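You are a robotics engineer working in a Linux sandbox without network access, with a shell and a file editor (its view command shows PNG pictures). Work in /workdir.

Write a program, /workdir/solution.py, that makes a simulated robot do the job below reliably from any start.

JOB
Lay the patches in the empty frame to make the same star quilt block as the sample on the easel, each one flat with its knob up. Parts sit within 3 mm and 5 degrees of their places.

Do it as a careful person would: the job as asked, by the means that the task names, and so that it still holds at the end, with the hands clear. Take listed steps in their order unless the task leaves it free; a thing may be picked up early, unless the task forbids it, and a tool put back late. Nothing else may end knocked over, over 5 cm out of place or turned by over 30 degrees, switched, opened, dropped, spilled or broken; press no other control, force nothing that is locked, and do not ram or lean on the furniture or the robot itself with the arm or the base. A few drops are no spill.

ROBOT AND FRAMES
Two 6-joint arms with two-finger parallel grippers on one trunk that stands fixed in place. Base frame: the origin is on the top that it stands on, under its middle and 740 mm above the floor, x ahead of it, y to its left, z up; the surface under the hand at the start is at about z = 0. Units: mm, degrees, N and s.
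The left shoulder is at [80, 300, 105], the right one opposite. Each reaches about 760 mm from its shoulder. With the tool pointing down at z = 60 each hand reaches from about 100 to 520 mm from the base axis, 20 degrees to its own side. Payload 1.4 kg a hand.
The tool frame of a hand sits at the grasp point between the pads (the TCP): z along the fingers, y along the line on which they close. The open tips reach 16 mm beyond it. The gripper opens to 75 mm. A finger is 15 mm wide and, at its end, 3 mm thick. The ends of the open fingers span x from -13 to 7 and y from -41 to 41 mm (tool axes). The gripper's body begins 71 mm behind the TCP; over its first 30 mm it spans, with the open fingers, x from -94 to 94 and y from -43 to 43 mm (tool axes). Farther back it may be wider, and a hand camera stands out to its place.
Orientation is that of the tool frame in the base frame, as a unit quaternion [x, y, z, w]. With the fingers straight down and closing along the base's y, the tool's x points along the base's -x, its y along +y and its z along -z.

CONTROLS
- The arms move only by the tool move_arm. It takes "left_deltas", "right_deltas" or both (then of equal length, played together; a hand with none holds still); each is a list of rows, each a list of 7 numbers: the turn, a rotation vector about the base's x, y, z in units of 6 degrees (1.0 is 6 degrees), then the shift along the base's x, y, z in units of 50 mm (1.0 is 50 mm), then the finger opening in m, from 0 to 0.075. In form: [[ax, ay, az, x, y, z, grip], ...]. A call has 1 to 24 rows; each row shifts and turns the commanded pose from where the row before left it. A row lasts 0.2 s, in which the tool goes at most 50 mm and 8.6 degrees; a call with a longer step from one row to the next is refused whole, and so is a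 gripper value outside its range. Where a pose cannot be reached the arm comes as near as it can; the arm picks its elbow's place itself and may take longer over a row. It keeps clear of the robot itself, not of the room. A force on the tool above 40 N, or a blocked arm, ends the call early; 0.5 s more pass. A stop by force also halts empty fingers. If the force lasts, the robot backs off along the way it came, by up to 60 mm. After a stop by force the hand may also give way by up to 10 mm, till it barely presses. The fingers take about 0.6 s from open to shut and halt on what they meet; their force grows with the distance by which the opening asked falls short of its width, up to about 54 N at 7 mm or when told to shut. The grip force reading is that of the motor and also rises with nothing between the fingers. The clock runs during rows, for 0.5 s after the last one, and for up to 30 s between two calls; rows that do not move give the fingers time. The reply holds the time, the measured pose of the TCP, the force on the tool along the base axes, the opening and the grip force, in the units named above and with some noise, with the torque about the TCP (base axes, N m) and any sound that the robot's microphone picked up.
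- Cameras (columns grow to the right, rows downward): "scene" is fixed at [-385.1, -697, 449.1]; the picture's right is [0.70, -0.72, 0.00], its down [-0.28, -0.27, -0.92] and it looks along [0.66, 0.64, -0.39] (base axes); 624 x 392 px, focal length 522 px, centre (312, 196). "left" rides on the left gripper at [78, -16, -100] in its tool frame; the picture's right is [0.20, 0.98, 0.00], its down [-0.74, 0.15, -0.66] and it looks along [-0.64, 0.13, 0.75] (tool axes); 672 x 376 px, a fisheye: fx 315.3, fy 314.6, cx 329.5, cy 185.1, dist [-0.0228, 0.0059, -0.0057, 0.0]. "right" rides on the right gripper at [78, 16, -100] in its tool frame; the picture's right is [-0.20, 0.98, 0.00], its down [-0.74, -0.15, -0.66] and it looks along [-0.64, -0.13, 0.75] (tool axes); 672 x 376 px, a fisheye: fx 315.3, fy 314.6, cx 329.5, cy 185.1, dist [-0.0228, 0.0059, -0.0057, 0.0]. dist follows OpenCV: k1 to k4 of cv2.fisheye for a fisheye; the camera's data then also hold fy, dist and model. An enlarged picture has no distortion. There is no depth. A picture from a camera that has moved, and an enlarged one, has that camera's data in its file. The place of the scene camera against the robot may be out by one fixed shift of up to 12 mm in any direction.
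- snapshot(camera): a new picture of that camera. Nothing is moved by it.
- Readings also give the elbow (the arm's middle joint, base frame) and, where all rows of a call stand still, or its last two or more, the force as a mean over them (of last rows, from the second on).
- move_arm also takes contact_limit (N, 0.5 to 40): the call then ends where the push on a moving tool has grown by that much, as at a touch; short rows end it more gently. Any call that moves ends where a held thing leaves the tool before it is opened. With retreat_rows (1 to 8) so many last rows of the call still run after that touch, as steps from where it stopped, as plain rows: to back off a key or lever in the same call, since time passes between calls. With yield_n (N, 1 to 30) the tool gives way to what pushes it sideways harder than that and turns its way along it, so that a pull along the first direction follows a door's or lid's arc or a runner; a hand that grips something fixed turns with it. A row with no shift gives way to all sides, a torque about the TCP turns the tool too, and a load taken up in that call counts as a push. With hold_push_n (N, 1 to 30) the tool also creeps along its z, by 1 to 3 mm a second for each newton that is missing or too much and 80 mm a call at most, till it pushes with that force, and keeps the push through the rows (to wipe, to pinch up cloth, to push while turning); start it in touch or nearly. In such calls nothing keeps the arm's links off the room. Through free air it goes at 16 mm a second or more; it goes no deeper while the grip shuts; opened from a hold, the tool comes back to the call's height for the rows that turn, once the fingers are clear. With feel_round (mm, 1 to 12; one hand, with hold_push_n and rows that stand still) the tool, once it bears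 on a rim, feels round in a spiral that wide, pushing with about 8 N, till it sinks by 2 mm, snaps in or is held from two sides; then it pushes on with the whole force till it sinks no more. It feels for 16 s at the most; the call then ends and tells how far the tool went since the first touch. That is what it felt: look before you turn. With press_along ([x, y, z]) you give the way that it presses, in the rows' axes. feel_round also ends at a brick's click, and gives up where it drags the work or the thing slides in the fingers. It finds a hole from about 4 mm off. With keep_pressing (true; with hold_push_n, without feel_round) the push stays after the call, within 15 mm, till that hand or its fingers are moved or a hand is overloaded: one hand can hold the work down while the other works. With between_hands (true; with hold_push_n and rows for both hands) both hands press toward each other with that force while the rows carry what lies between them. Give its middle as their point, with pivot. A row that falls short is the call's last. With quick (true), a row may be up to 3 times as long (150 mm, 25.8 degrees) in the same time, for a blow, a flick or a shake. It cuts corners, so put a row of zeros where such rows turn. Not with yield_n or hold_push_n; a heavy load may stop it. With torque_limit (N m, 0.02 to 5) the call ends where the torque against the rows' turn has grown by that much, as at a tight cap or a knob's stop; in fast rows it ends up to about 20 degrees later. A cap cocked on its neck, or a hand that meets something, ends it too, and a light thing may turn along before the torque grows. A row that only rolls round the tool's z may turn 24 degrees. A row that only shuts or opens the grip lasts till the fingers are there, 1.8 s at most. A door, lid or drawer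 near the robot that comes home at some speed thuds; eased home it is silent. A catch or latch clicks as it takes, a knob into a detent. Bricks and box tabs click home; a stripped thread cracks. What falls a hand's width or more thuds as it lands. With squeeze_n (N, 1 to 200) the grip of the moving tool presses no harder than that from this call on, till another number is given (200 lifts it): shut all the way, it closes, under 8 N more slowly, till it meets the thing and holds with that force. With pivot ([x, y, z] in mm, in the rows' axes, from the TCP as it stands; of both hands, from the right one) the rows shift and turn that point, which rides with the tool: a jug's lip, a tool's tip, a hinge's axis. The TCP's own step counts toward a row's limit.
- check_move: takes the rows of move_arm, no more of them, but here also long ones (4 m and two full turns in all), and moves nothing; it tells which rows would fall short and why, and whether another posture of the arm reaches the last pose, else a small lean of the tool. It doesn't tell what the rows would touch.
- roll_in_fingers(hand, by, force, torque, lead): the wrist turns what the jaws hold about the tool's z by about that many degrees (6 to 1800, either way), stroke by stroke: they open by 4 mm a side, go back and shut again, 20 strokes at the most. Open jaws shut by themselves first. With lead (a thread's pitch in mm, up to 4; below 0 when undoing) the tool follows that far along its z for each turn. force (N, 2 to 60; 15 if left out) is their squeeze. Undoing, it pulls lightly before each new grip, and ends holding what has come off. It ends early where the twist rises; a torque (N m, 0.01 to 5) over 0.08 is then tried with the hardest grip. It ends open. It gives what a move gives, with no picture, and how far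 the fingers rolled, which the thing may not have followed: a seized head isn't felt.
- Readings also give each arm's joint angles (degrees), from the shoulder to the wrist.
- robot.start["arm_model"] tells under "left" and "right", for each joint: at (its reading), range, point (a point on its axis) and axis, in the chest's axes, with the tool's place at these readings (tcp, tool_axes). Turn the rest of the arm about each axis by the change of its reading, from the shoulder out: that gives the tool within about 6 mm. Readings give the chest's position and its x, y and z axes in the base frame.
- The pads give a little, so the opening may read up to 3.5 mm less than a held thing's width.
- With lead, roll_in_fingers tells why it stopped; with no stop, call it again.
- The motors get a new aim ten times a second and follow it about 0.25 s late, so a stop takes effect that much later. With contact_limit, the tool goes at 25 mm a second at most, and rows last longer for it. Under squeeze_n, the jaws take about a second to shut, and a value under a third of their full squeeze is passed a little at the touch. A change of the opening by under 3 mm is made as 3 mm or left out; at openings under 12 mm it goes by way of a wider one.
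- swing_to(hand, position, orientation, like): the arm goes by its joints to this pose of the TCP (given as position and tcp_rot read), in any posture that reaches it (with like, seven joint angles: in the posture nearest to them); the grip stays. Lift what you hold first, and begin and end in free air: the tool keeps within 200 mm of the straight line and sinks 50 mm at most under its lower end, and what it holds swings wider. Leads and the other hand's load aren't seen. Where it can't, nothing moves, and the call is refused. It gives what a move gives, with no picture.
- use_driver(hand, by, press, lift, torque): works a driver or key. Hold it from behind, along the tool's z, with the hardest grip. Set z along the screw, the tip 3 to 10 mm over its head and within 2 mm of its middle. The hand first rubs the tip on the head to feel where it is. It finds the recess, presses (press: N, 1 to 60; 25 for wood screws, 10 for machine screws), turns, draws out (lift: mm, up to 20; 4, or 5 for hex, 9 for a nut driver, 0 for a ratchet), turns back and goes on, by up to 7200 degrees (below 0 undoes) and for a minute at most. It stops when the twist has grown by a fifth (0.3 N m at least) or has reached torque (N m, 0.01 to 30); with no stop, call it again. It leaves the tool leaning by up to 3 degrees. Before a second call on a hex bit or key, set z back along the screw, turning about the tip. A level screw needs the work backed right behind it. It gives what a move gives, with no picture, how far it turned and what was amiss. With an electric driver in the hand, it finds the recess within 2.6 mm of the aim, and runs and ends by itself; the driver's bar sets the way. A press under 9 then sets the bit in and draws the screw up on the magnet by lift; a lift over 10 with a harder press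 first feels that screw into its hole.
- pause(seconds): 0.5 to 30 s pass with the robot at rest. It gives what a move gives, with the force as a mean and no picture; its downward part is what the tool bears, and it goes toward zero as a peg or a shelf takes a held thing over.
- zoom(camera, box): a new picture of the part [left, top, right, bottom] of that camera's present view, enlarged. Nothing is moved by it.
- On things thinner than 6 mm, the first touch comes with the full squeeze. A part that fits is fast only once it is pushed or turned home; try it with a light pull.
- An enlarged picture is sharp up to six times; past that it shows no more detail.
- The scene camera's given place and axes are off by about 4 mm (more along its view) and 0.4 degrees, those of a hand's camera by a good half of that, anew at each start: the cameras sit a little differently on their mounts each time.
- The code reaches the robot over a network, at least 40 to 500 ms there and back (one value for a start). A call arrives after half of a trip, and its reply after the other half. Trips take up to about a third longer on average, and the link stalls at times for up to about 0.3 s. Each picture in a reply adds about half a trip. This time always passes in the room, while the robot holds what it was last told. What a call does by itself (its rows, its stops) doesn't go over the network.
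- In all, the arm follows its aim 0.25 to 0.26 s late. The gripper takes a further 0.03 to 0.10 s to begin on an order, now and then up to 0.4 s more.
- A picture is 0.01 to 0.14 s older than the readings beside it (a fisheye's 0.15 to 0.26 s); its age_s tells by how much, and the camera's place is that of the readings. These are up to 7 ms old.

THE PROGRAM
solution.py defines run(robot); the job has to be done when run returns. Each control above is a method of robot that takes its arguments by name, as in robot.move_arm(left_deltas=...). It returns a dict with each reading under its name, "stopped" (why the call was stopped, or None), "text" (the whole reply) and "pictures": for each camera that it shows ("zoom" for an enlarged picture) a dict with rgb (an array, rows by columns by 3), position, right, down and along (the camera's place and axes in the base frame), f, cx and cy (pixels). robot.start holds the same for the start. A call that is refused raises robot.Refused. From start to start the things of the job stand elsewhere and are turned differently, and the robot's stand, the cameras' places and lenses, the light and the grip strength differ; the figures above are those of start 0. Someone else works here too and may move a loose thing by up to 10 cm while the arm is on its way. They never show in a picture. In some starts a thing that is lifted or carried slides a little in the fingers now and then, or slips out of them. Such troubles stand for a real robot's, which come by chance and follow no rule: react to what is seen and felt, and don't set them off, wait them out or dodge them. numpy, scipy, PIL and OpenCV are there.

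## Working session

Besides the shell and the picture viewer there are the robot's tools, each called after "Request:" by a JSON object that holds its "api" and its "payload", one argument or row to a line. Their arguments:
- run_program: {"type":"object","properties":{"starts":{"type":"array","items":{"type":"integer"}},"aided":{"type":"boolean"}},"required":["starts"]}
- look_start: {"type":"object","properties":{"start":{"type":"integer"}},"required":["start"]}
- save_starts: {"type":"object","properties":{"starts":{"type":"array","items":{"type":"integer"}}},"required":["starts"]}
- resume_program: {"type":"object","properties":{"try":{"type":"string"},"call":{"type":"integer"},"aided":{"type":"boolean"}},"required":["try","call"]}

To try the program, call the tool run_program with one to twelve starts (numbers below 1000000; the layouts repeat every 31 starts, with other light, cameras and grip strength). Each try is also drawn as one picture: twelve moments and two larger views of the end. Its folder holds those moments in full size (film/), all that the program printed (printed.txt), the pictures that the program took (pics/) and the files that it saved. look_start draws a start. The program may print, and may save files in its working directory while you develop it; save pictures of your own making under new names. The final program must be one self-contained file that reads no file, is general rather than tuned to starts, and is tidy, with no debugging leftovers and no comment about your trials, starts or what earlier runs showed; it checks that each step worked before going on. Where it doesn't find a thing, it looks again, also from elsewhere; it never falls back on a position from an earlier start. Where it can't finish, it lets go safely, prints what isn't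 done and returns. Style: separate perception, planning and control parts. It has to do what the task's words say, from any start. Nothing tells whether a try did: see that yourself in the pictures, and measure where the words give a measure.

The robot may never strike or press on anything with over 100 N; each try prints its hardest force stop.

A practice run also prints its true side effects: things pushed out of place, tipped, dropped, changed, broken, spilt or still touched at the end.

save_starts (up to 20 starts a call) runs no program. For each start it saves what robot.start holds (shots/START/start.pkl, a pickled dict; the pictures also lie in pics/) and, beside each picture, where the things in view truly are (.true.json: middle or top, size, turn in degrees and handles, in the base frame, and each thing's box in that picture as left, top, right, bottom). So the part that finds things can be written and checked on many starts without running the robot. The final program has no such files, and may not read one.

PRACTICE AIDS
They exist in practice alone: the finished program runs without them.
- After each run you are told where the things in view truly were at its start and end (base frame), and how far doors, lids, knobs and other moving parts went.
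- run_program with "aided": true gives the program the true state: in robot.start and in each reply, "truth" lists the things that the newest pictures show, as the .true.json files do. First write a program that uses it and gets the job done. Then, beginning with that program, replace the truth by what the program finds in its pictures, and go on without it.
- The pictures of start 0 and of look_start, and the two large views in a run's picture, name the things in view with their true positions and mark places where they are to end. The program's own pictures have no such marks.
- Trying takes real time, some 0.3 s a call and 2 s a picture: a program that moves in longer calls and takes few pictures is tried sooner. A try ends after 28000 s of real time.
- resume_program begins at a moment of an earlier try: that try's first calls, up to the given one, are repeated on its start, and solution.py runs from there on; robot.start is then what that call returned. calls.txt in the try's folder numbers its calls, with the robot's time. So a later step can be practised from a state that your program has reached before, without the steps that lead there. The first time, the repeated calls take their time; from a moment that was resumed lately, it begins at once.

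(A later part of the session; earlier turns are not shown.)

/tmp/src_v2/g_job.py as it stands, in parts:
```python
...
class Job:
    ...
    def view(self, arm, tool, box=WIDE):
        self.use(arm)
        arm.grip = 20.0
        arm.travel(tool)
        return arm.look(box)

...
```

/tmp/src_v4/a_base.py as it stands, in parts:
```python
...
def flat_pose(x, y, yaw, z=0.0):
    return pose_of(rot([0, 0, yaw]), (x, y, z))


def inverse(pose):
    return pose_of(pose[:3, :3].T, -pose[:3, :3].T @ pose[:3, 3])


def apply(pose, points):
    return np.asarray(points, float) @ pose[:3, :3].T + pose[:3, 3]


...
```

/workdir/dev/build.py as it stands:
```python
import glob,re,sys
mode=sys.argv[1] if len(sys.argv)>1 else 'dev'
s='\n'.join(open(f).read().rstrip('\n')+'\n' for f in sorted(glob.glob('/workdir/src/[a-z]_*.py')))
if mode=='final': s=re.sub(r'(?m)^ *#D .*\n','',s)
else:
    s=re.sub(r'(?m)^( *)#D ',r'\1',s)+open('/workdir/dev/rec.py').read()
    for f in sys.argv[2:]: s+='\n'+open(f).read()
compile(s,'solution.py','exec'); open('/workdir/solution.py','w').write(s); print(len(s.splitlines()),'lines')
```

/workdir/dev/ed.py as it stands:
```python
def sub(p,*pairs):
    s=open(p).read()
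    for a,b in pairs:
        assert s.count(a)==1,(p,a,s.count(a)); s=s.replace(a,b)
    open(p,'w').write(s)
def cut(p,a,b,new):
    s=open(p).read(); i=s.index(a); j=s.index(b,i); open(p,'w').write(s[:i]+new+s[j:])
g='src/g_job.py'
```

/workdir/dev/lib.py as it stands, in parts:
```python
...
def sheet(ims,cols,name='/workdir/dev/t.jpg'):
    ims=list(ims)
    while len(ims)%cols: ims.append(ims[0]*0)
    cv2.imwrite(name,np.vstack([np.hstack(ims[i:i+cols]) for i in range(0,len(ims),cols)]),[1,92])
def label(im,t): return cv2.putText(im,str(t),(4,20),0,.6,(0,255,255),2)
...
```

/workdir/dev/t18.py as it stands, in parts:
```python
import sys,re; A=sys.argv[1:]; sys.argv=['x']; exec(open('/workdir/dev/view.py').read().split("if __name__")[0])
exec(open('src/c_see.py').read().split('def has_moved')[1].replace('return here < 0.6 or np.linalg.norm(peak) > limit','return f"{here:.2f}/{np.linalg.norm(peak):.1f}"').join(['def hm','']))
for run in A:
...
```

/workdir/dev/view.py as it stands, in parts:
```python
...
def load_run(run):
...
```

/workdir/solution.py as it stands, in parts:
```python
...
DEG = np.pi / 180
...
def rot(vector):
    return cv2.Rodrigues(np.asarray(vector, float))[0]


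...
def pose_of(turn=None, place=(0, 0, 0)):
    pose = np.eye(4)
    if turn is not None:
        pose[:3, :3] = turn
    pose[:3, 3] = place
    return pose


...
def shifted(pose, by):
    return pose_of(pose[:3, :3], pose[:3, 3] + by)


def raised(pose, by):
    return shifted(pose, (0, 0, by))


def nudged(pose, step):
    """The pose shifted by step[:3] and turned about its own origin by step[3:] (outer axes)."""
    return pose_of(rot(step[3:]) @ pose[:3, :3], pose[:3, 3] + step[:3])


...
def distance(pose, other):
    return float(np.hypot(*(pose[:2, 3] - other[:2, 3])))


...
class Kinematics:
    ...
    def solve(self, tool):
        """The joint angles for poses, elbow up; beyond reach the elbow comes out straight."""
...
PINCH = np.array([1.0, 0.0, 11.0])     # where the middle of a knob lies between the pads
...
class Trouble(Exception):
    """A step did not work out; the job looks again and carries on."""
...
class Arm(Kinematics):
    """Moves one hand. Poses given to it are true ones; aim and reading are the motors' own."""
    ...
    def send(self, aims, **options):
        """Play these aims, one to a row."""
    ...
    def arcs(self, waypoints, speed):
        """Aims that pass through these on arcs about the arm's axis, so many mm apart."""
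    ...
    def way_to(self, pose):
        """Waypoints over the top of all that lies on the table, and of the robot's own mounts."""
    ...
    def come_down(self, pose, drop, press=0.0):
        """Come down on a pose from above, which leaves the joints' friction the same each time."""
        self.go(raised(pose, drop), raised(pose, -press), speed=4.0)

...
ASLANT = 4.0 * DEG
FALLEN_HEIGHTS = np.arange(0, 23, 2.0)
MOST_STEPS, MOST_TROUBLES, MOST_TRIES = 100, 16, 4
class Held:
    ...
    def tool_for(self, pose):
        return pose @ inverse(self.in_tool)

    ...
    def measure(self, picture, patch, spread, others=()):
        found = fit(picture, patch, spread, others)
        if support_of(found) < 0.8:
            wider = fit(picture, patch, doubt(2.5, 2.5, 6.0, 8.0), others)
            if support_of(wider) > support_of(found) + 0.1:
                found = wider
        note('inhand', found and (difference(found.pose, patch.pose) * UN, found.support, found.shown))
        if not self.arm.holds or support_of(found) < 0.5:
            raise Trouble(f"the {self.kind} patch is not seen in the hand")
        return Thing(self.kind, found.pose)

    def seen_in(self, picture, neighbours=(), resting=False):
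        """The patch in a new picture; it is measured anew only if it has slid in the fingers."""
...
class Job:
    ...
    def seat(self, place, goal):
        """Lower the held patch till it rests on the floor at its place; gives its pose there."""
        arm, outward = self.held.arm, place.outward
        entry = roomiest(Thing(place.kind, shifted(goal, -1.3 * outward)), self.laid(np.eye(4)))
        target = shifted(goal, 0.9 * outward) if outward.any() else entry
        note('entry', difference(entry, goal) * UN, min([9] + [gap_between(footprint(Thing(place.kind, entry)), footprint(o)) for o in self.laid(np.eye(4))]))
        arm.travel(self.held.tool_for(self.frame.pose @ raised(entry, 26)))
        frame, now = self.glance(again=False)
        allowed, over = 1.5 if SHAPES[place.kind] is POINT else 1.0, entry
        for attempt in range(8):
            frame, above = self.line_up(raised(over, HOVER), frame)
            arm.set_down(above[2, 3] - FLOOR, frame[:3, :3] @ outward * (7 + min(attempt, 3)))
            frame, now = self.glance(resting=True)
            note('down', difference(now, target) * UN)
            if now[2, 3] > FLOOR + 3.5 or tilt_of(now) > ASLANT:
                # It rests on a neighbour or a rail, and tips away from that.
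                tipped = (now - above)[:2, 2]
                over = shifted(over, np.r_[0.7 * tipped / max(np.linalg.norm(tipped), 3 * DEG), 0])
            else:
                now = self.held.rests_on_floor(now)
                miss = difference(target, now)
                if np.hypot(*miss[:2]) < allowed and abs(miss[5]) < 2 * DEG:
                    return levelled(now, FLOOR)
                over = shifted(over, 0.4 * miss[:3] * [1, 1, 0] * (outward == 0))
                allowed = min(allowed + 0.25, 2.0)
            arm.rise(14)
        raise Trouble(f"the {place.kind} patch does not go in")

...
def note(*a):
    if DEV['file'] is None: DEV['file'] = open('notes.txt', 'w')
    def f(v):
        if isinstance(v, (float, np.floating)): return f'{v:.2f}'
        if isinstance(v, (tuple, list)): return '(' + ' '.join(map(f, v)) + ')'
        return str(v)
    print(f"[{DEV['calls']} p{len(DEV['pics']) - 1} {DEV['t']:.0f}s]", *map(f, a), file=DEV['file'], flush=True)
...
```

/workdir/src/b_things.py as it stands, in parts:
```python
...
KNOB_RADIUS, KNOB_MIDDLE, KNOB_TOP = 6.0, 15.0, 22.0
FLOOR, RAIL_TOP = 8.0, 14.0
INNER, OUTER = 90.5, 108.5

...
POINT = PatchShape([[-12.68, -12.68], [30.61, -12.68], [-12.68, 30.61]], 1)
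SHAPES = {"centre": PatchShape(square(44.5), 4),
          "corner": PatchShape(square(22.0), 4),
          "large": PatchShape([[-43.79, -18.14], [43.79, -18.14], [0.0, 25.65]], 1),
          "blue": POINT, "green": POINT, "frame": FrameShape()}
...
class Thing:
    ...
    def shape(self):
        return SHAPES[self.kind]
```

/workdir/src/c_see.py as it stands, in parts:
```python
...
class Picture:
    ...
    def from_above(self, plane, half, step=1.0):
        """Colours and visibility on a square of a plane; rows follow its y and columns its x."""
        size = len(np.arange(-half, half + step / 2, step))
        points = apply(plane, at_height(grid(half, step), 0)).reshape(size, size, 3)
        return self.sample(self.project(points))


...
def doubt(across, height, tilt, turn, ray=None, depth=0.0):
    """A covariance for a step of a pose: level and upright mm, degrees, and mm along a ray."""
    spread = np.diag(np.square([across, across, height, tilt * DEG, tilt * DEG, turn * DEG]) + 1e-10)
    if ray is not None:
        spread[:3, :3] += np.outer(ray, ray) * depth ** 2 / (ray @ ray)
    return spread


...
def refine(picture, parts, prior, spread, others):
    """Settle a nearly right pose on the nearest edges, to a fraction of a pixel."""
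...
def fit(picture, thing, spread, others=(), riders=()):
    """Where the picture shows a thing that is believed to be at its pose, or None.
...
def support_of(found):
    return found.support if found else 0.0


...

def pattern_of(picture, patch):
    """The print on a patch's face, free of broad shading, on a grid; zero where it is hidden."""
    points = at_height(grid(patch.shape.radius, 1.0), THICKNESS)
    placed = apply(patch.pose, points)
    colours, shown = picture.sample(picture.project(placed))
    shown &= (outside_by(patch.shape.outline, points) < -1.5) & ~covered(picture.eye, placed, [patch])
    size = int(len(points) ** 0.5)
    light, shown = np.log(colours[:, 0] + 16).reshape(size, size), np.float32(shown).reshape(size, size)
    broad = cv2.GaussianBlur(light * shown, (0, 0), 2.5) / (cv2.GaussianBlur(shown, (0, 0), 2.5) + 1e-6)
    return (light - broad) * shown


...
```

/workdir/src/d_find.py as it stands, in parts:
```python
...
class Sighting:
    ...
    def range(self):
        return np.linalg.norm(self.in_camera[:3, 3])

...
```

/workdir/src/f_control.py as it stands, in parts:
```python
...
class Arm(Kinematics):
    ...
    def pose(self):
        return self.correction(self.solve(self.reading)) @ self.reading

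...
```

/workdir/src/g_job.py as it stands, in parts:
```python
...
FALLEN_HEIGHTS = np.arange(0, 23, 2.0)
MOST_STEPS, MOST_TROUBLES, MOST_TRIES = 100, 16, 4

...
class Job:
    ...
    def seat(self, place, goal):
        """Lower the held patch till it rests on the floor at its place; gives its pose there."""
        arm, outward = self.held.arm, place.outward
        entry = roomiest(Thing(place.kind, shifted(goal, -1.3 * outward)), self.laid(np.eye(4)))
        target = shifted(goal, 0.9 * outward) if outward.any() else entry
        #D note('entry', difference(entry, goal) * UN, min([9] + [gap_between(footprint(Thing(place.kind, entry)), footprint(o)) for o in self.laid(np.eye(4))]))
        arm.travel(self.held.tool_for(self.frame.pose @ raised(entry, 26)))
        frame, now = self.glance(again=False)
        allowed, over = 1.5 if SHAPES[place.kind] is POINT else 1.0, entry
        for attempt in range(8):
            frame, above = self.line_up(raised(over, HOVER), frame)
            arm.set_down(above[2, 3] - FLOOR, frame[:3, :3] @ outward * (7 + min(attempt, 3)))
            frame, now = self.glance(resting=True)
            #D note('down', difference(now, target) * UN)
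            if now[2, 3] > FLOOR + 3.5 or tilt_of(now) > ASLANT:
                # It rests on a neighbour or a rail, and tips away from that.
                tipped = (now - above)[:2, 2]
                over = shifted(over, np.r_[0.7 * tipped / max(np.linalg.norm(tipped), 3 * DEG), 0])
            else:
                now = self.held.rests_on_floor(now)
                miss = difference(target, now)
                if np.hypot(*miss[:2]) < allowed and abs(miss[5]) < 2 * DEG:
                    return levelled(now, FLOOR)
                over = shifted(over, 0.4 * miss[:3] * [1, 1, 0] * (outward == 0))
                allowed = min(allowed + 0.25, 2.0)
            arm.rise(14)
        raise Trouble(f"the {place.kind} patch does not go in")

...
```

View /workdir/dev/t.jpg

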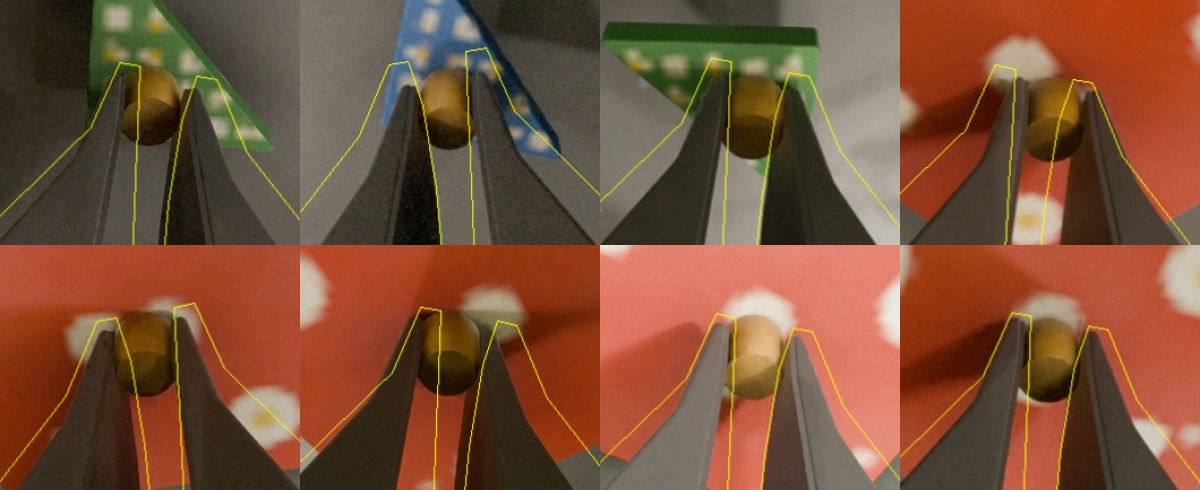

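```bash
cd /workdir; export OMP_NUM_THREADS=1 OPENBLAS_NUM_THREADS=1; cat > dev/t35.py <<'E'
import sys,re; sys.argv=['x']; exec(open('/workdir/dev/view.py').read().split("if __name__")[0])
rows=pickle.load(open('/tmp/rows.pkl','rb'))
for ks in (('corner',),('large',),('blue','green')):
    R=[r for r in rows if r['kind'] in ks and r['downs'] and r['downs'][-1]<3.5]
    x=np.array([r['rim'] for r in R]); z=np.array([r['downs'][-1] for r in R]); ok=abs(x-4.6)<1
    print(ks,len(R),ok.sum(),'corr %.2f'%np.corrcoef(x[ok],z[ok])[0,1],np.polyfit(x[ok],z[ok],1),'z sd %.2f'%z.std())
R=[r for r in rows if r['kind'] in ('blue','green')]
for run in sorted({r['run'] for r in R}): print(run,[f"{r['rim']:.1f}" for r in R if r['run']==run], '%.1f'%np.median([r['rim'] for r in rows if r['run']==run and r['kind'] not in('blue','green')]))
E
python3 dev/t35.py | tr -d "',"
```

```text
(corner) 65 64 corr -0.22 [-0.44  2.7 ] z sd 0.44
(large) 65 63 corr -0.20 [-0.28  2.09] z sd 0.55
(blue green) 134 128 corr -0.47 [-0.96  5.3 ] z sd 0.66
020_start31 [4.5 5.2 4.6 4.4 4.7 4.7 4.8 5.2 4.8 4.3 4.7] 4.6
020_start38 [4.5 5.1 4.7 4.8 4.7 4.9 4.9 5.2] 4.8
020_start42 [4.5 5.6 4.8 4.8 4.2 4.4 4.5 4.3] 4.6
020_start46 [4.6 4.8 4.9 4.6 4.5 5.2 4.4 4.4] 4.6
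020_start47 [4.4 4.7 4.8 4.5 4.5 4.4 4.5 4.8 4.8] 4.5
020_start51 [4.5 5.3 4.8 4.7 4.7 4.4 4.7 4.4 4.9] 4.6
020_start59 [4.4 5.0 4.8 4.6 5.0 4.6 4.5 5.0] 4.7
020_start8 [4.8 4.7 4.2 7.3 5.3 4.3 4.4 4.5] 4.7
023_start64 [5.4 4.7 5.0 4.5 4.6 4.7 4.6 4.6] 4.6
023_start65 [4.9 4.9 5.3 6.1 4.6 4.8 5.5 3.7 4.4] 4.5
023_start67 [4.3 4.8 4.4 5.0 4.5 5.2 5.3 5.0] 4.5
023_start71 [4.9 4.6 4.4 4.6 4.5 4.5 4.2 5.1] 4.5
023_start72 [4.6 4.8 4.7 4.7 4.5 5.2 4.9 4.8] 4.5
023_start74 [4.9 4.6 6.1 4.4 4.2 4.3 6.6 5.0] 4.6
023_start85 [4.8 4.4 4.6 5.2 5.0 5.1 4.4 5.2] 4.8
023_start88 [4.8 4.5 4.4 4.3 4.7 4.5 3.7 4.6 5.7 4.9] 4.6
```

```bash
cd /workdir; export OMP_NUM_THREADS=1 OPENBLAS_NUM_THREADS=1; cat > dev/t36.py <<'E'
import sys,re; sys.argv=['x']; exec(open('/workdir/dev/view.py').read().split("if __name__")[0])
rows=[r for r in pickle.load(open('/tmp/rows.pkl','rb')) if r['kind'] in('blue','green') and r['downs']]
def rim(picture,pose,info,spread,trust,noise):
    eye = apply(inverse(pose), picture.eye)
    rim = pose @ flat_pose(0, 0, np.arctan2(-eye[1], -eye[0]), KNOB_TOP) @ flat_pose(4.55, 0, 0)
    colours = picture.from_above(rim, 1.4, 0.1)[0].mean(0)
    change = np.linalg.norm(np.gradient(np.c_[30 * np.log(colours[:, 0] + 16), colours[:, 1:]], axis=0), axis=1)
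    miss = change.argmax() * 0.1 - 1.4
    if abs(miss)>1.25: miss=0
    normal = rim[:3,:3] @ [1, 0, np.hypot(*eye[:2]) / (eye[2] - KNOB_TOP)]
    slopes = np.r_[normal, np.cross(rim[:3,3] - pose[:3,3], normal)]
    spread = np.linalg.inv(trust*info + np.linalg.inv(spread))
    return spread @ slopes / (slopes @ spread @ slopes + noise ** 2)*miss, np.sqrt(spread[2,2])
runs={}; out=[]
for r in rows:
    D,pic=runs.get(r['run']) or runs.setdefault(r['run'],load_run(r['run'])); P=pic(r['p']); t=P.things[0]; sp=doubt(2.0,1.5,1.5,4.0)
    f=refine(P,[t],t.pose,sp,[]); z=r['downs'][-1]
    o=[z]
    for trust in (1,.2):
        s,sd=rim(P,t.pose,f.information,sp,trust,.25); o+=[s[2],sd]
    if z>3.5: print(r['run'],np.array(o),s*[1,1,1,57,57,57])
    else: out.append(o)
out=np.array(out)
for m,name in ((out[:,2]<.5,'sure'),(out[:,2]>=.5,'unsure')):
    o=out[m]; print(name,len(o),'z mean %.2f sd %.2f'%(o[:,0].mean(),o[:,0].std()),['after %.2f sd %.2f'%((o[:,0]+o[:,k]).mean(),(o[:,0]+o[:,k]).std()) for k in(1,3)])
print(np.percentile(out[:,2],[10,50,75,90]))
E
python3 dev/t36.py
```

```text
023_start65 [ 8.   -1.5   0.92 -1.4   1.13] [-0.04  0.49 -1.4   1.15  0.83  0.19]
023_start88 [ 8.3  -2.22  1.43 -1.73  1.44] [-0.31 -0.4  -1.73 -0.26  0.09 -0.  ]
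sure 51 z mean 0.84 sd 0.36 ['after 0.84 sd 0.35', 'after 0.83 sd 0.36']
unsure 83 z mean 0.69 sd 0.78 ['after 0.84 sd 0.72', 'after 0.84 sd 0.73']
[0.39 0.53 0.67 0.79]
```

```bash
cd /workdir; export OMP_NUM_THREADS=1 OPENBLAS_NUM_THREADS=1; python3 - <<'E'
exec(open('dev/ed.py').read())
sub('src/b_things.py',("FLOOR, RAIL_TOP = 8.0, 14.0\n","KNOB_RIM = 4.55            # how far from its axis the rounded top of a held knob is seen to end\nFLOOR, RAIL_TOP = 8.0, 14.0\n"))
sub('src/c_see.py',("def pattern_of(picture, patch):",'''def with_knob_rim(picture, found, spread, reach=1.4, step=0.1):
    """A fit's pose, made surer by the knob's far rim, which shows even between the fingers."""
    eye = apply(inverse(found.pose), picture.eye)
    rim = found.pose @ flat_pose(0, 0, np.arctan2(-eye[1], -eye[0]), KNOB_TOP)
    rim = rim @ flat_pose(KNOB_RIM, 0, 0)
    colours = picture.from_above(rim, reach, step)[0].mean(0)
    change = np.gradient(np.c_[30 * np.log(colours[:, 0] + 16), colours[:, 1:]], axis=0)
    miss = np.linalg.norm(change, axis=1).argmax() * step - reach
    if abs(miss) > reach - 1.5 * step:
        return found.pose
    across = rim[:3, :3] @ [1, 0, np.hypot(*eye[:2]) / (eye[2] - KNOB_TOP)]
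    slopes = np.r_[across, np.cross(rim[:3, 3] - found.pose[:3, 3], across)]
    gain = np.linalg.solve(found.information + np.linalg.inv(spread), slopes)
    return nudged(found.pose, gain * miss / (slopes @ gain + 0.25 ** 2))


def pattern_of(picture, patch):'''))
sub(g,("""            wider = fit(picture, patch, doubt(2.5, 2.5, 6.0, 8.0), others)
            if support_of(wider) > support_of(found) + 0.1:
                found = wider
""","""            wider = fit(picture, patch, SLID_FAR, others)
            if support_of(wider) > support_of(found) + 0.1:
                found, spread = wider, SLID_FAR
"""),
("        return Thing(self.kind, found.pose)\n\n    def seen_in","        return Thing(self.kind, with_knob_rim(picture, found, spread))\n\n    def seen_in"),
("FALLEN_HEIGHTS =","SLID_FAR = doubt(2.5, 2.5, 6.0, 8.0)\nFALLEN_HEIGHTS ="),
("""                # It rests on a neighbour or a rail, and tips away from that.
                tipped = (now - above)[:2, 2]
                over = shifted(over, np.r_[0.7 * tipped / max(np.linalg.norm(tipped), 3 * DEG), 0])
""","""                # It rests on a neighbour or a rail: go the way that it tips, or else try round about.
                tipped = np.r_[(now - above)[:2, 2], 0]
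                if np.linalg.norm(tipped) > 2 * DEG:
                    over = shifted(over, 0.7 * tipped / np.linalg.norm(tipped))
                else:
                    probe = rot([0, 0, 2.4 * attempt])[0] - 0.7 * outward
                    over = shifted(entry, min(0.4 + 0.4 * attempt, 1.1) * probe)
"""))
E
cat > dev/x_faults.py <<'E'
# practice only: let go of the held patch, or hold it askew, at chosen moments, to try the recovery
_travel, _take, _line_up = Arm.travel, Job.take, Job.line_up
FAULT = dict(n=0, now=None, job=None, rng=None)
def drop(arm):
    arm.grip = 20.0; arm.send([arm.aim] * 2); arm.grip = 0.0; arm.send([arm.aim] * 4)
    note('DROP', FAULT['now'], (arm.pose @ FAULT['job'].held.in_tool)[:3, 3]); FAULT['now'] = None
    raise Trouble('dropped')
def take(self, move):
    FAULT['now'] = None; FAULT['job'] = self
    if FAULT['rng'] is None: FAULT['rng'] = np.random.default_rng(int(self.loose[0].pose[0, 3] * 100) % 1000)
    r = FAULT['rng']; FAULT['n'] += 1
    if FAULT['n'] % 4 == 2:
        tilt, turn, down = r.uniform(-10, 10), r.uniform(-15, 15), r.uniform(0, 3); nominal = move.grip
        move.grip = raised(flat_pose(0, 0, turn * DEG) @ nominal @ pose_of(place=PINCH) @ pose_of(rot([0, tilt * DEG, 0])) @ pose_of(place=-PINCH), down)
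        _take(self, move); h = self.held; back = inverse(h.in_tool) @ inverse(nominal) @ move.grip @ h.in_tool
        h.in_tool, h.in_camera = h.in_tool @ back, h.in_camera @ back
        note('SLIDE', round(tilt), round(turn), round(down)); return
    _take(self, move)
    if move.place and FAULT['n'] % 5 == 0 and FAULT['n'] < 26: FAULT['now'] = str(r.choice(['way', 'way', 'over', 'over', 'hover']))
def travel(self, pose):
    if FAULT['now'] in ('way', 'over') and FAULT['job'].held:
        aims = self.arcs(map(self.aim_for, self.way_to(pose)), 30.0); r = FAULT['rng']
        if FAULT['now'] == 'way': k = r.integers(2, len(aims))
        else: k = r.choice([i for i, a in enumerate(aims) if distance(a, FAULT['job'].frame.pose) < 125]) + 1
        self.send(aims[:k]); drop(self)
    _travel(self, pose)
def line_up(self, pose, frame):
    if FAULT['now'] == 'hover':
        arm = self.held.arm; arm.come_down(self.held.tool_for(frame @ shifted(pose, np.r_[FAULT['rng'].normal(0, 2.5, 2), 0])), 5); drop(arm)
    return _line_up(self, pose, frame)
Arm.travel, Job.take, Job.line_up = travel, take, line_up
E
cp solution.py /tmp/sol_023.py; python3 dev/build.py dev dev/x_faults.py
```

```text
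2009 lines
```

Request:
{"api": "run_program", "payload": {
  "starts": [48,49,50,55],
  "aided": true
}}

```text
start 48: the program ran to its end; ended at 1843 s after 964 calls; force stops 0; side effects: none; picture: runs/024_start48/film.png
truly, at the start (base frame, mm): centre patch middle [415.0, 322.0, 11.0], turned 63.0 degrees; blue point patch middle [470.0, 135.0, 11.0], turned -26.0 degrees; blue point patch middle [432.0, -359.0, 11.0], turned -86.0 degrees; blue point patch middle [199.0, 378.0, 11.0], turned -71.0 degrees; blue point patch middle [271.0, -148.0, 11.0], turned 0.0 degrees; green point patch middle [311.0, 448.0, 11.0], turned 146.0 degrees; green point patch middle [392.0, 516.0, 11.0], turned 10.0 degrees; green point patch middle [219.0, -224.0, 11.0], turned 98.0 degrees; large triangle patch middle [599.0, 292.0, 11.0], turned 89.0 degrees; large triangle patch middle [118.0, 13.0, 11.0], turned -59.0 degrees; large triangle patch middle [382.0, -117.0, 11.0], turned -128.0 degrees; large triangle patch middle [254.0, 281.0, 11.0], turned 175.0 degrees; corner patch middle [186.0, -297.0, 11.0], turned 53.0 degrees; corner patch middle [87.0, 138.0, 11.0], turned 68.0 degrees; corner patch middle [497.0, 473.0, 11.0], turned -8.0 degrees; corner patch middle [249.0, -59.0, 11.0], turned 173.0 degrees
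truly, at the end (base frame, mm): centre patch middle [310.0, 100.0, 19.0], turned 0.0 degrees; blue point patch middle [287.0, 168.0, 19.0], turned 0.0 degrees; blue point patch middle [335.0, 34.0, 19.0], turned 180.0 degrees; blue point patch middle [376.0, 125.0, 19.0], turned -90.0 degrees; blue point patch middle [242.0, 76.0, 19.0], turned 90.0 degrees; green point patch middle [334.0, 168.0, 19.0], turned 0.0 degrees; green point patch middle [376.0, 78.0, 19.0], turned -90.0 degrees; green point patch middle [242.0, 124.0, 19.0], turned 90.0 degrees; green point patch middle [285.0, 35.0, 19.0], turned 180.0 degrees; large triangle patch middle [311.0, 168.0, 19.0], turned 0.0 degrees; large triangle patch middle [311.0, 32.0, 19.0], turned -180.0 degrees; large triangle patch middle [242.0, 100.0, 19.0], turned 90.0 degrees; large triangle patch middle [379.0, 101.0, 19.0], turned -90.0 degrees; corner patch middle [242.0, 32.0, 19.0], turned 180.0 degrees; corner patch middle [242.0, 168.0, 19.0], turned 90.0 degrees; corner patch middle [378.0, 32.0, 19.0], turned -90.0 degrees
laid 17 worst 2.0

start 49: the program ran to its end; ended at 1615 s after 765 calls; force stops 0; side effects: none; picture: runs/024_start49/film.png
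truly, at the start (base frame, mm): centre patch middle [574.0, -93.0, 11.0], turned -96.0 degrees; blue point patch middle [529.0, -221.0, 11.0], turned -20.0 degrees; blue point patch middle [451.0, -511.0, 11.0], turned -74.0 degrees; blue point patch middle [478.0, 44.0, 11.0], turned -157.0 degrees; blue point patch middle [232.0, -502.0, 11.0], turned -123.0 degrees; green point patch middle [123.0, -656.0, 11.0], turned -25.0 degrees; green point patch middle [393.0, 35.0, 11.0], turned 41.0 degrees; green point patch middle [100.0, 31.0, 11.0], turned -112.0 degrees; green point patch middle [100.0, -473.0, 11.0], turned -16.0 degrees; large triangle patch middle [372.0, -80.0, 11.0], turned 58.0 degrees; large triangle patch middle [476.0, -648.0, 11.0], turned 156.0 degrees; large triangle patch middle [555.0, -505.0, 11.0], turned 85.0 degrees; large triangle patch middle [505.0, -376.0, 11.0], turned 81.0 degrees; corner patch middle [227.0, -587.0, 11.0], turned -173.0 degrees; corner patch middle [283.0, 136.0, 11.0], turned -173.0 degrees; corner patch middle [218.0, -139.0, 11.0], turned -98.0 degrees
truly, at the end (base frame, mm): centre patch middle [311.0, -300.0, 19.0], turned 180.0 degrees; blue point patch middle [333.0, -367.0, 19.0], turned 180.0 degrees; blue point patch middle [287.0, -234.0, 19.0], turned -1.0 degrees; blue point patch middle [368.0, -172.0, -1.0], turned -4.0 degrees; blue point patch middle [378.0, -276.0, 19.0], turned -90.0 degrees; green point patch middle [333.0, -234.0, 19.0], turned 0.0 degrees; green point patch middle [378.0, -325.0, 19.0], turned -90.0 degrees; green point patch middle [285.0, -367.0, 19.0], turned 180.0 degrees; green point patch middle [245.0, -278.0, 19.0], turned 91.0 degrees; large triangle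 patch middle [310.0, -231.0, 19.0], turned 0.0 degrees; large triangle patch middle [378.0, -300.0, 19.0], turned -90.0 degrees; large triangle patch middle [310.0, -368.0, 19.0], turned -180.0 degrees; large triangle patch middle [242.0, -301.0, 19.0], turned 90.0 degrees; corner patch middle [242.0, -232.0, 19.0], turned -89.0 degrees; corner patch middle [378.0, -368.0, 19.0], turned -180.0 degrees; corner patch middle [378.0, -232.0, 19.0], turned 180.0 degrees
Not done: a blue patch is not in the frame.
laid 16 worst 2.0

start 50: the program ran to its end; ended at 1328 s after 659 calls; force stops 0; side effects: none; picture: runs/024_start50/film.png
truly, at the start (base frame, mm): centre patch middle [490.0, -187.0, 11.0], turned -76.0 degrees; blue point patch middle [329.0, 11.0, 11.0], turned 162.0 degrees; blue point patch middle [394.0, -575.0, 11.0], turned 103.0 degrees; blue point patch middle [145.0, -17.0, 11.0], turned 169.0 degrees; blue point patch middle [110.0, -481.0, 11.0], turned -179.0 degrees; green point patch middle [114.0, -621.0, 11.0], turned -112.0 degrees; green point patch middle [146.0, -215.0, 11.0], turned -137.0 degrees; green point patch middle [276.0, -70.0, 11.0], turned -12.0 degrees; green point patch middle [522.0, -440.0, 11.0], turned -135.0 degrees; large triangle patch middle [399.0, 152.0, 11.0], turned 133.0 degrees; large triangle patch middle [284.0, -686.0, 11.0], turned -6.0 degrees; large triangle patch middle [431.0, -733.0, 11.0], turned -95.0 degrees; large triangle patch middle [436.0, -482.0, 11.0], turned 114.0 degrees; corner patch middle [206.0, -581.0, 11.0], turned -98.0 degrees; corner patch middle [534.0, -64.0, 11.0], turned -72.0 degrees; corner patch middle [310.0, 111.0, 11.0], turned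 -9.0 degrees
truly, at the end (base frame, mm): centre patch middle [310.0, -300.0, 19.0], turned -90.0 degrees; blue point patch middle [287.0, -234.0, 19.0], turned 0.0 degrees; blue point patch middle [244.0, -324.0, 19.0], turned 89.0 degrees; blue point patch middle [377.0, -277.0, 19.0], turned -90.0 degrees; blue point patch middle [334.0, -367.0, 19.0], turned 180.0 degrees; green point patch middle [334.0, -233.0, 19.0], turned 0.0 degrees; green point patch middle [286.0, -368.0, 19.0], turned -180.0 degrees; green point patch middle [377.0, -324.0, 19.0], turned -89.0 degrees; green point patch middle [243.0, -277.0, 19.0], turned 90.0 degrees; large triangle patch middle [309.0, -368.0, 19.0], turned -180.0 degrees; large triangle patch middle [379.0, -300.0, 19.0], turned -90.0 degrees; large triangle patch middle [242.0, -301.0, 19.0], turned 89.0 degrees; large triangle patch middle [310.0, -232.0, 19.0], turned 0.0 degrees; corner patch middle [242.0, -368.0, 19.0], turned 0.0 degrees; corner patch middle [378.0, -368.0, 19.0], turned 180.0 degrees; corner patch middle [378.0, -232.0, 19.0], turned -90.0 degrees
laid 17 worst 1.1

start 55: the program ran to its end; ended at 2039 s after 985 calls; force stops 0; side effects: none; picture: runs/024_start55/film.png
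truly, at the start (base frame, mm): centre patch middle [517.0, 218.0, 11.0], turned 63.0 degrees; blue point patch middle [186.0, 308.0, 11.0], turned 72.0 degrees; blue point patch middle [278.0, -430.0, 11.0], turned 173.0 degrees; blue point patch middle [309.0, 397.0, 11.0], turned -114.0 degrees; blue point patch middle [123.0, 66.0, 11.0], turned -127.0 degrees; green point patch middle [363.0, -441.0, 11.0], turned 4.0 degrees; green point patch middle [149.0, 199.0, 11.0], turned 143.0 degrees; green point patch middle [386.0, 295.0, 11.0], turned 19.0 degrees; green point patch middle [161.0, -265.0, 11.0], turned -8.0 degrees; large triangle patch middle [153.0, 439.0, 11.0], turned -136.0 degrees; large triangle patch middle [494.0, -296.0, 11.0], turned -120.0 degrees; large triangle patch middle [373.0, -271.0, 11.0], turned 175.0 degrees; large triangle patch middle [511.0, -70.0, 11.0], turned 86.0 degrees; corner patch middle [249.0, -167.0, 11.0], turned -9.0 degrees; corner patch middle [256.0, 211.0, 11.0], turned 29.0 degrees; corner patch middle [343.0, 202.0, 11.0], turned -54.0 degrees
truly, at the end (base frame, mm): centre patch middle [310.0, -1.0, 19.0], turned 0.0 degrees; blue point patch middle [320.0, 132.0, 17.0], turned 12.0 degrees; blue point patch middle [286.0, 67.0, 19.0], turned 0.0 degrees; blue point patch middle [377.0, 23.0, 19.0], turned -90.0 degrees; blue point patch middle [243.0, -22.0, 19.0], turned 91.0 degrees; green point patch middle [376.0, -24.0, 19.0], turned -91.0 degrees; green point patch middle [244.0, 24.0, 19.0], turned 90.0 degrees; green point patch middle [333.0, 66.0, 19.0], turned 0.0 degrees; green point patch middle [286.0, -68.0, 19.0], turned 180.0 degrees; large triangle patch middle [312.0, 68.0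, 19.0], turned 0.0 degrees; large triangle patch middle [310.0, -69.0, 19.0], turned 180.0 degrees; large triangle patch middle [379.0, -1.0, 19.0], turned -90.0 degrees; large triangle patch middle [241.0, 2.0, 19.0], turned 90.0 degrees; corner patch middle [378.0, -68.0, 19.0], turned -180.0 degrees; corner patch middle [242.0, -68.0, 19.0], turned 180.0 degrees; corner patch middle [378.0, 68.0, 19.0], turned -90.0 degrees
Not done: a blue patch is not in the frame.
laid 16 worst 2.2
```

```bash
cd /workdir; python3 dev/build.py >/dev/null; python3 dev/ev.py 024 | cut -c1-230
```

```text
== 024_start48
73/p27 corL(91,137) SLIDE7,3,1 ih[1.6mm 7° 0.97] 
143/p47 larL(259,275) DROP over(322,216,63) s 
160/p50 larL(124,14) pk[p51 0.69] T:large is not where it was s 
168/p52 larL(340,304) pk[p53 0.04] T:large is not where it was s 
198/p60 larR(386,-124) INSPECT 
238/p71 larR(123,13) SLIDE8,6,1 ih[1.8mm 10° 0.99] 
358/p103 greL(316,457) SLIDE10,-6,2 ih[1.6mm 12° 0.93] blockedx8 T:green does not go in 
446/p127 bluL(463,127) DROP way(333,144,64) sx4 K[p133 0.8 (334,147,16)] 
470/p133 bluL* CLEAR(334,147) s 
531/p149 bluL(346,257) SLIDE2,1,3 
551/p155 bluR(264,-159) OFF large [ 0.2  3.   0.   0.  
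570/p161 larL* CLEAR(386,99) s 
586/p163 larL(376,288) DROP way(391,193,62) s 
623/p172 bluR(421,-354) SLIDE5,0,3 
664/p183 greR(227,-217) OFF large [-2.3 -0.7  0.   0.  
688/p190 larL* CLEAR(311,25) s 
744/p202 greR(345,-97) DROP over(370,65,35) sx4 K[p208 0.76 (371,66,8)] 
773/p208 greL* CLEAR(371,66) s 
793/p210 greL(316,-91) SLIDE-2,-5,3 ih[2.0mm 6° 0.96] blocked ih[3.5mm 11° 0.96] ih[4.1mm 7° 0.97] blocked ih[1.6mm 1° 0.78] blocked ih[2.2mm 5° 0.85] blocked ih[2.5mm 8° 0.93] OFF centre [-2.1  1.6  0.   0. 
879/p235 cenL* CLEAR(312,98) s OFF large [0.9 2.6 0.  0.  0.  
894/p237 larL* CLEAR(386,99) s 
931/p246 cenL(314,287) INSPECT
== 024_start49
74/p30 corR(216,-592) SLIDE6,1,1 ih[2.3mm 6° 0.98] 
142/p51 larR(369,-85) DROP hover(376,-306,18) sx4 K[p58 0.89 (375,-308,6)] 
168/p58 larR* CLEAR(375,-308) s 
184/p60 larR(495,-385) pk[p61 0.01] T:large is not where it was s 
260/p83 larR(463,-662) SLIDE-1,8,2 ih[1.4mm 8° 0.98] 
339/p107 bluR(431,-513) SLIDE3,4,1 
357/p113 greR(96,-485) DROP way(169,-476,61) s 
417/p129 bluR(514,-235) SLIDE1,-5,2 ih[0.7mm 5° 0.94] 
437/p135 greR(93,28) blockedx3 
482/p150 bluR(486,46) DROP way(366,-173,59) sx4 k- sx4 k- sx40 INSPECT sx4 k- sx4 k- sx40
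== 024_start50
100/p39 corR(299,-478) SLIDE6,-3,1 ih[1.8mm 7° 0.97] 
166/p59 larR(426,-488) DROP over(399,-363,60) sx4 K[p65 0.87 (410,-366,14)] 
190/p65 larR* CLEAR(410,-366) s 
204/p67 larR(278,-691) SLIDE10,5,1 ih[2.8mm 7° 0.96] blockedx4 
322/p101 larR(250,-673) SLIDE-6,8,0 ih[1.8mm 10° 0.97] 
414/p130 bluR(334,12) SLIDE-3,4,1 ih[1.2mm 5° 0.95] 
436/p137 bluR(112,-478) DROP way(158,-455,62) s 
494/p154 bluR(161,-459) SLIDE-4,0,1 
513/p160 greR(504,-445) NR 
535/p166 greR(128,-219) DROP over(241,-238,86) sx4 K[p172 0.77 (357,-179,0)] 
559/p172 greR* CLEAR(357,-179) K[p173 0.87 (354,-178,0)] T:fingers missed knob sx4 K[p177 0.54 (384,-190,6)] 
577/p177 greR* CLEAR(384,-190) T:fingers missed knob sx4 K[p182 0.68 (383,-172,0)] 
597/p182 greR* CLEAR(383,-172) K[p183 0.66 (383,-172,0)] T:fingers do not get down beside kno sx4 K[p187 0.67 (383,-170,4)] 
618/p187 greR* CLEAR(383,-170) k- T:green is not where it was s 
626/p189 greR(366,-143) INSPECT
== 024_start55
67/p26 corL(164,-157) SLIDE-4,-7,0 ih[1.3mm 8° 1.0] 
132/p44 larL(167,435) DROP hover(389,-10,20) ih[5.9mm 6° 0.99] 
154/p48 larL(379,192) SLIDE-4,-9,0 ih[2.3mm 10° 0.73] 
199/p61 larR(497,-304) ih[2.2mm 6° 0.84] blockedx8 T:large does not go in 
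310/p95 larR(510,-76) SLIDE4,3,0 
404/p123 bluL(202,295) SLIDE-6,8,1 ih[2.4mm 9° 0.87] blockedx8 T:blue does not go in 
487/p149 bluL(128,77) DROP hover(257,-34,18) ih[5.8mm 2° 0.9] 
552/p166 bluR(154,-32) SLIDE4,-7,1 ih[1.0mm 8° 0.86] 
595/p179 bluL(282,160) DROP over(306,81,61) sx4 k- sx4 K[p189 0.51 (301,115,6)] 
634/p189 bluL* CLEAR(301,115) K[p190 0.62 (292,119,6)] T:fingers missed knob sx4 K[p194 0.71 (305,113,6)] 
654/p194 bluL* CLEAR(305,113) T:fingers do not get down beside kno sx4 K[p199 0.67 (310,114,0)] 
676/p199 bluL* CLEAR(310,114) T:left arm does not get to its goal sx4 k- sx4 k- sx40 
826/p248 greR(170,-276) INSPECT sx4 k- sx4 k- sx40
```

```bash
cd /workdir; export OMP_NUM_THREADS=1 OPENBLAS_NUM_THREADS=1; cat > dev/tr.sh <<'E'
awk -v a=$2 -v b=$3 '{p=substr($2,2)+0} p>=a&&p<=b&&($4=="hover"||$4=="down"||$4=="entry"||$4=="MOVE"||$4=="TROUBLE"||$4=="inhand"||$4=="pick"||$4=="SLIDE"||($4=="print"&&($5<.8||$0~/[1-9]\.|0\.[5-9] |0\.[5-9]\]/&&0)))' runs/$1/notes.txt | cut -d' ' -f2,4- | tr -s ' ' | cut -c1-100
E
sh dev/tr.sh 024_start55 61 74; grep -E "p6[345] .*(print|send)" runs/024_start55/notes.txt | cut -c1-100 | head -8;  python3 dev/view.py 024_start55 3 400 63 64 67
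```

```text
p61 MOVE large right 0.00 [ 496.9 -303.5] [-71.4 0. ] lay lean -0.00
p62 pick ([ 0.1 -1.8 2.3 0.1 -0. -0.2] 0.99 0.84)
p63 inhand ([ 0.9 0.4 2.2 0.5 -0.3 0.2] 0.99 0.69)
p63 entry [1.3 0. 0. 0. 0. 0. ] 2.48
p64 print 0.50 [ 0.2 -0.2 0.4]
p64 inhand ([-2.2 -0.2 -0.2 -1.2 6.1 -0.1] 0.84 0.68)
p65 print 0.76 [ 0.1 0.1 -0.5]
p65 inhand ([-0. 0. -0. -0. 0. -0.1] 0.91 0.66)
p65 hover [ 1.5 0.5 0.4 0.2 -0. -0.1]
p66 hover [ 0.5 -0.9 0.2 0.1 0.1 -0.1]
p67 hover [-1.4 0.4 -1.2 0. 0.1 0.2]
p68 hover [ 0.2 0.1 0. 0.1 0.1 -0.2]
p69 down [ 1.4 1.5 5. 0.3 -1.1 0.2]
p70 hover [-0.4 -0.8 -0.2 -0.3 0.2 0.3]
p71 hover [-0.1 0.8 0.3 0.1 -0. 0.2]
p72 print 0.77 [ 0.4 0. -0. ]
p72 down [ 2.7 -0.2 4.8 0.1 -0.7 -0.6]
p73 hover [ 1.2 -0. 0.6 0.3 -0.2 -0.3]
p74 hover [ 0.5 -0.7 -0.5 -0.3 0.1 -0. ]
[207 p63 407s] send right 50 [ 1.2 -1.2 -1.  -0.2  0.2  0.3] 11.70 None ()
[208 p63 412s] send right 50 [ 1.9  0.1  1.1 -0.1 -0.3  0.3] 11.70 None ()
[209 p63 413s] send right 50 [ 1.3  0.4 -0.9 -0.1 -0.3 -0. ] 11.70 None ()
[210 p64 413s] print 0.50 [ 0.2 -0.2  0.4]
[211 p64 416s] send right 6 [ 1.   0.4  1.3  0.4  0.1 -0.1] 11.70 None ()
[212 p64 417s] send right 5 [0.4 0.2 1.1 0.1 0.1 0.2] 11.70 None ()
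[213 p65 417s] print 0.76 [ 0.1  0.1 -0.5]
[214 p65 419s] send right 5 [ 0.7  0.6  1.2 -0.1 -0.   0.2] 11.70 None ()
```

View /workdir/dev/t.jpg

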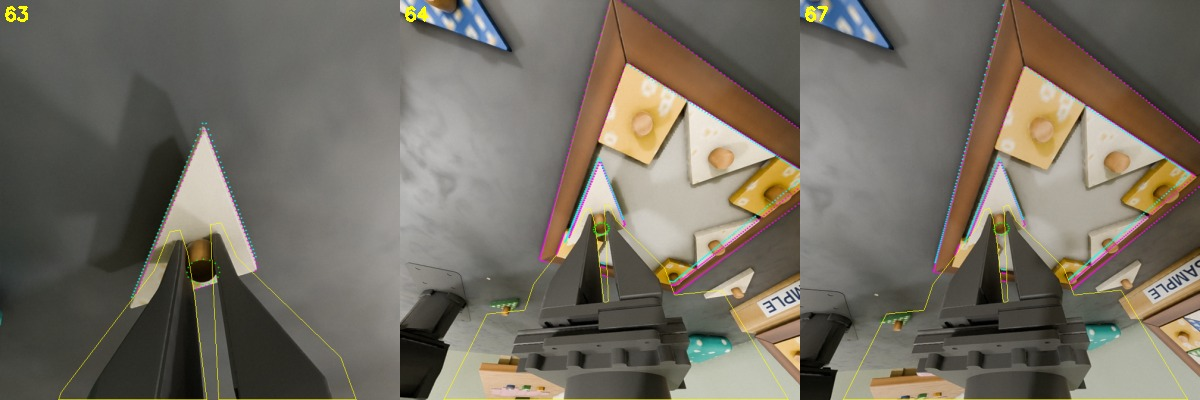

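```bash
cd /workdir; export OMP_NUM_THREADS=1 OPENBLAS_NUM_THREADS=1; cat > dev/t37.py <<'E'
import glob,re,numpy as np
from collections import Counter
n=Counter(); hit=Counter(); H={}
for d in sorted(glob.glob('/workdir/runs/019*')+glob.glob('/workdir/runs/020*')+glob.glob('/workdir/runs/023*')):
    touched=False; pr=None; L=[m for m in map(re.compile(r'\[\d+ p(\d+) \d+s\] (MOVE|inhand|down|print) (.*)').match,open(d+'/notes.txt')) if m]
    for i,m in enumerate(L):
        v=[float(x) for x in re.findall(r'-?\d+\.?\d*',m[3])]
        if m[2]=='MOVE': kind=m[3].split()[0]; touched=False; pr=None; n[kind]+=1
        elif m[2]=='down': touched=True
        elif m[2]=='print':
            pr=v; touched|=any(x[2]=='down' and x[1]==m[1] for x in L[i:i+3])
            if not touched: H.setdefault(kind,[]).append((v[0],np.linalg.norm(v[1:])))
        elif m[2]=='inhand' and pr and not touched:
            hit[kind]+=1
            if not v or np.linalg.norm(v[:3])>.7 or np.linalg.norm(v[3:6])>1.5: print(d[14:],m[1],kind,pr,v)
print(n,hit)
for k,v in H.items(): print(k,np.percentile(np.array(v)[:,0],[1,5,25,50]).round(2),np.percentile(np.array(v)[:,1],[50,95,99]).round(2))
E
python3 dev/t37.py
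```

```text
023_start64 37 corner [0.37, -1.9, 1.4, 1.0] [0.1, 0.1, 0.1, -0.3, -0.0, 2.0, 0.97, 0.76]
023_start64 57 large [0.38, -0.0, -0.1, 0.8] [0.1, 0.0, 0.2, -0.1, -0.4, -1.7, 0.95, 0.83]
023_start72 82 centre [0.58, -4.8, 0.2, -0.0] [0.6, -0.2, -2.2, -0.6, -2.0, 0.1, 0.98, 0.8]
Counter({'blue': 121, 'corner': 105, 'large': 100, 'green': 98, 'centre': 29}) Counter({'large': 110, 'corner': 83, 'green': 8, 'centre': 4, 'blue': 1})
corner [0.22 0.34 0.58 0.76] [ 0.24  2.09 98.04]
large [0.13 0.18 0.45 0.74] [3.6000e-01 2.3501e+02 4.1285e+02]
centre [0.59 0.65 0.78 0.86] [0.14 0.44 2.09]
green [0.6  0.69 0.83 0.89] [0.14 0.35 0.57]
blue [0.75 0.79 0.86 0.9 ] [0.14 0.3  0.46]
```

```bash
cd /workdir; export OMP_NUM_THREADS=1 OPENBLAS_NUM_THREADS=1; cat > dev/t38.py <<'E'
import sys,re; A=sys.argv[1:]; sys.argv=['x']; exec(open('/workdir/dev/view.py').read().split("if __name__")[0])
top=[];bot=[]
for a in A:
    run,i,j=a.split(':'); D,pic=load_run(run); P,Q=pic(int(i)),pic(int(j)); t=[t for t in P.things if t.kind!='frame'][0]; C=inverse(P.pose)@t.pose; h=t.shape.radius*.9
    ims=[cv2.resize((cv2.cvtColor(X.from_above(X.pose@C@flat_pose(0,0,0,8),h,h/100)[0],cv2.COLOR_LAB2BGR)*255).astype(np.uint8),(260,260)) for X in (P,Q)]
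    for im in ims:
        p=(t.shape.outline+h)/(2*h)*260; cv2.polylines(im,[(p*16).astype(np.int32)],True,(255,0,255),1,cv2.LINE_AA,4)
    top.append(label(ims[0],run[9:]+':'+i)); bot.append(label(ims[1],j))
sheet(top+bot,len(A))
E
grep -E " p(3[5-7]|5[5-7]) .*(print|inhand)" runs/023_start64/notes.txt | cut -c1-90;  grep -E " p(8[0-3]) .*(print|inhand|send)" runs/023_start72/notes.txt | cut -c1-90 | tail -12 | head -9; python3 dev/t38.py 023_start64:36:37 023_start64:56:57 023_start72:81:82
```

```text
[103 p36 228s] inhand ([-0.9  0.3  2.4 -0.5 -0.5  0.1] 0.98 0.75)
[105 p37 234s] print 0.37 [-1.9  1.4  1. ]
[105 p37 234s] inhand ([ 0.1  0.1  0.1 -0.3 -0.   2. ] 0.97 0.76)
[173 p56 351s] inhand ([-0.7 -0.   0.7 -1.1 -1.2  0.5] 0.99 0.83)
[176 p57 360s] print 0.38 [-0.  -0.1  0.8]
[176 p57 360s] inhand ([ 0.1  0.   0.2 -0.1 -0.4 -1.7] 0.95 0.83)
[255 p80 485s] send right 3 [ 0.1  0.7  0.9 -0.2 -0.  -0. ] 11.80 None ()
[256 p80 487s] send right 4 [-0.1  0.1  0.6 -0.2 -0.1 -0. ] 11.80 None ()
[257 p81 487s] inhand ([-0.2  0.9 -0.2  0.3  0.4  0.2] 1.00 0.81)
[258 p81 491s] send right 16 [ 0.  -0.4  2.7  0.1  0.2  0.1] 11.80 None ()
[259 p82 491s] print 0.58 [-4.8  0.2 -0. ]
[259 p82 491s] inhand ([ 0.6 -0.2 -2.2 -0.6 -2.   0.1] 0.98 0.80)
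[260 p82 493s] send right 5 [ 0.1 -0.7  0.4 -0.3  0.   0.3] 11.80 None ()
[261 p82 495s] send right 6 [-0.3 -2.1  0.2 -0.6 -0.  -0.1] 11.80 None ()
[262 p82 496s] send right 5 [-0.4 -0.4  1.6 -0.3 -0.1 -0.2] 11.80 None ()
```

View /workdir/dev/t.jpg

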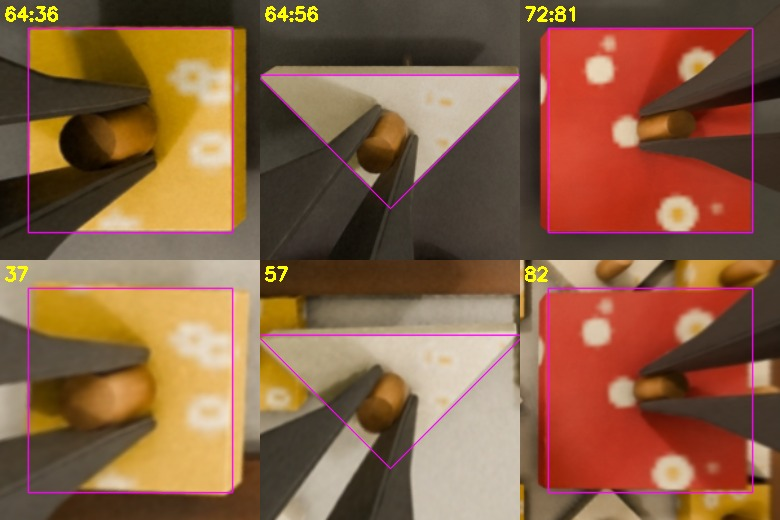

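```bash
cd /workdir; export OMP_NUM_THREADS=1 OPENBLAS_NUM_THREADS=1; python3 - <<'E'
exec(open('dev/ed.py').read())
sub(g,("if support_of(wider) > support_of(found) + 0.1:","if support_of(wider) > min(support_of(found) + 0.25, 0.9):"),
("MOST_STEPS, MOST_TROUBLES, MOST_TRIES = 100, 16, 4","MOST_STEPS, MOST_TROUBLES, MOST_TRIES = 120, 24, 4"),
("""        allowed, over = 1.5 if SHAPES[place.kind] is POINT else 1.0, entry
        for attempt in range(8):
""","""        allowed, over, blocked = 1.5 if SHAPES[place.kind] is POINT else 1.0, entry, 0
        for attempt in range(8):
"""),
("""                tipped = np.r_[(now - above)[:2, 2], 0]
                if np.linalg.norm(tipped) > 2 * DEG:
""","""                tipped, blocked = np.r_[(now - above)[:2, 2], 0], blocked + 1
                if blocked == MOST_TRIES:
                    break
                if np.linalg.norm(tipped) > 2 * DEG:
"""),
("""                    probe = rot([0, 0, 2.4 * attempt])[0] - 0.7 * outward
                    over = shifted(entry, min(0.4 + 0.4 * attempt, 1.1) * probe)
""","""                    over = shifted(entry, 0.9 * rot([0, 0, 120 * DEG * blocked])[0] - 0.9 * outward)
"""))
E
python3 dev/build.py
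```

```text
1978 lines
```

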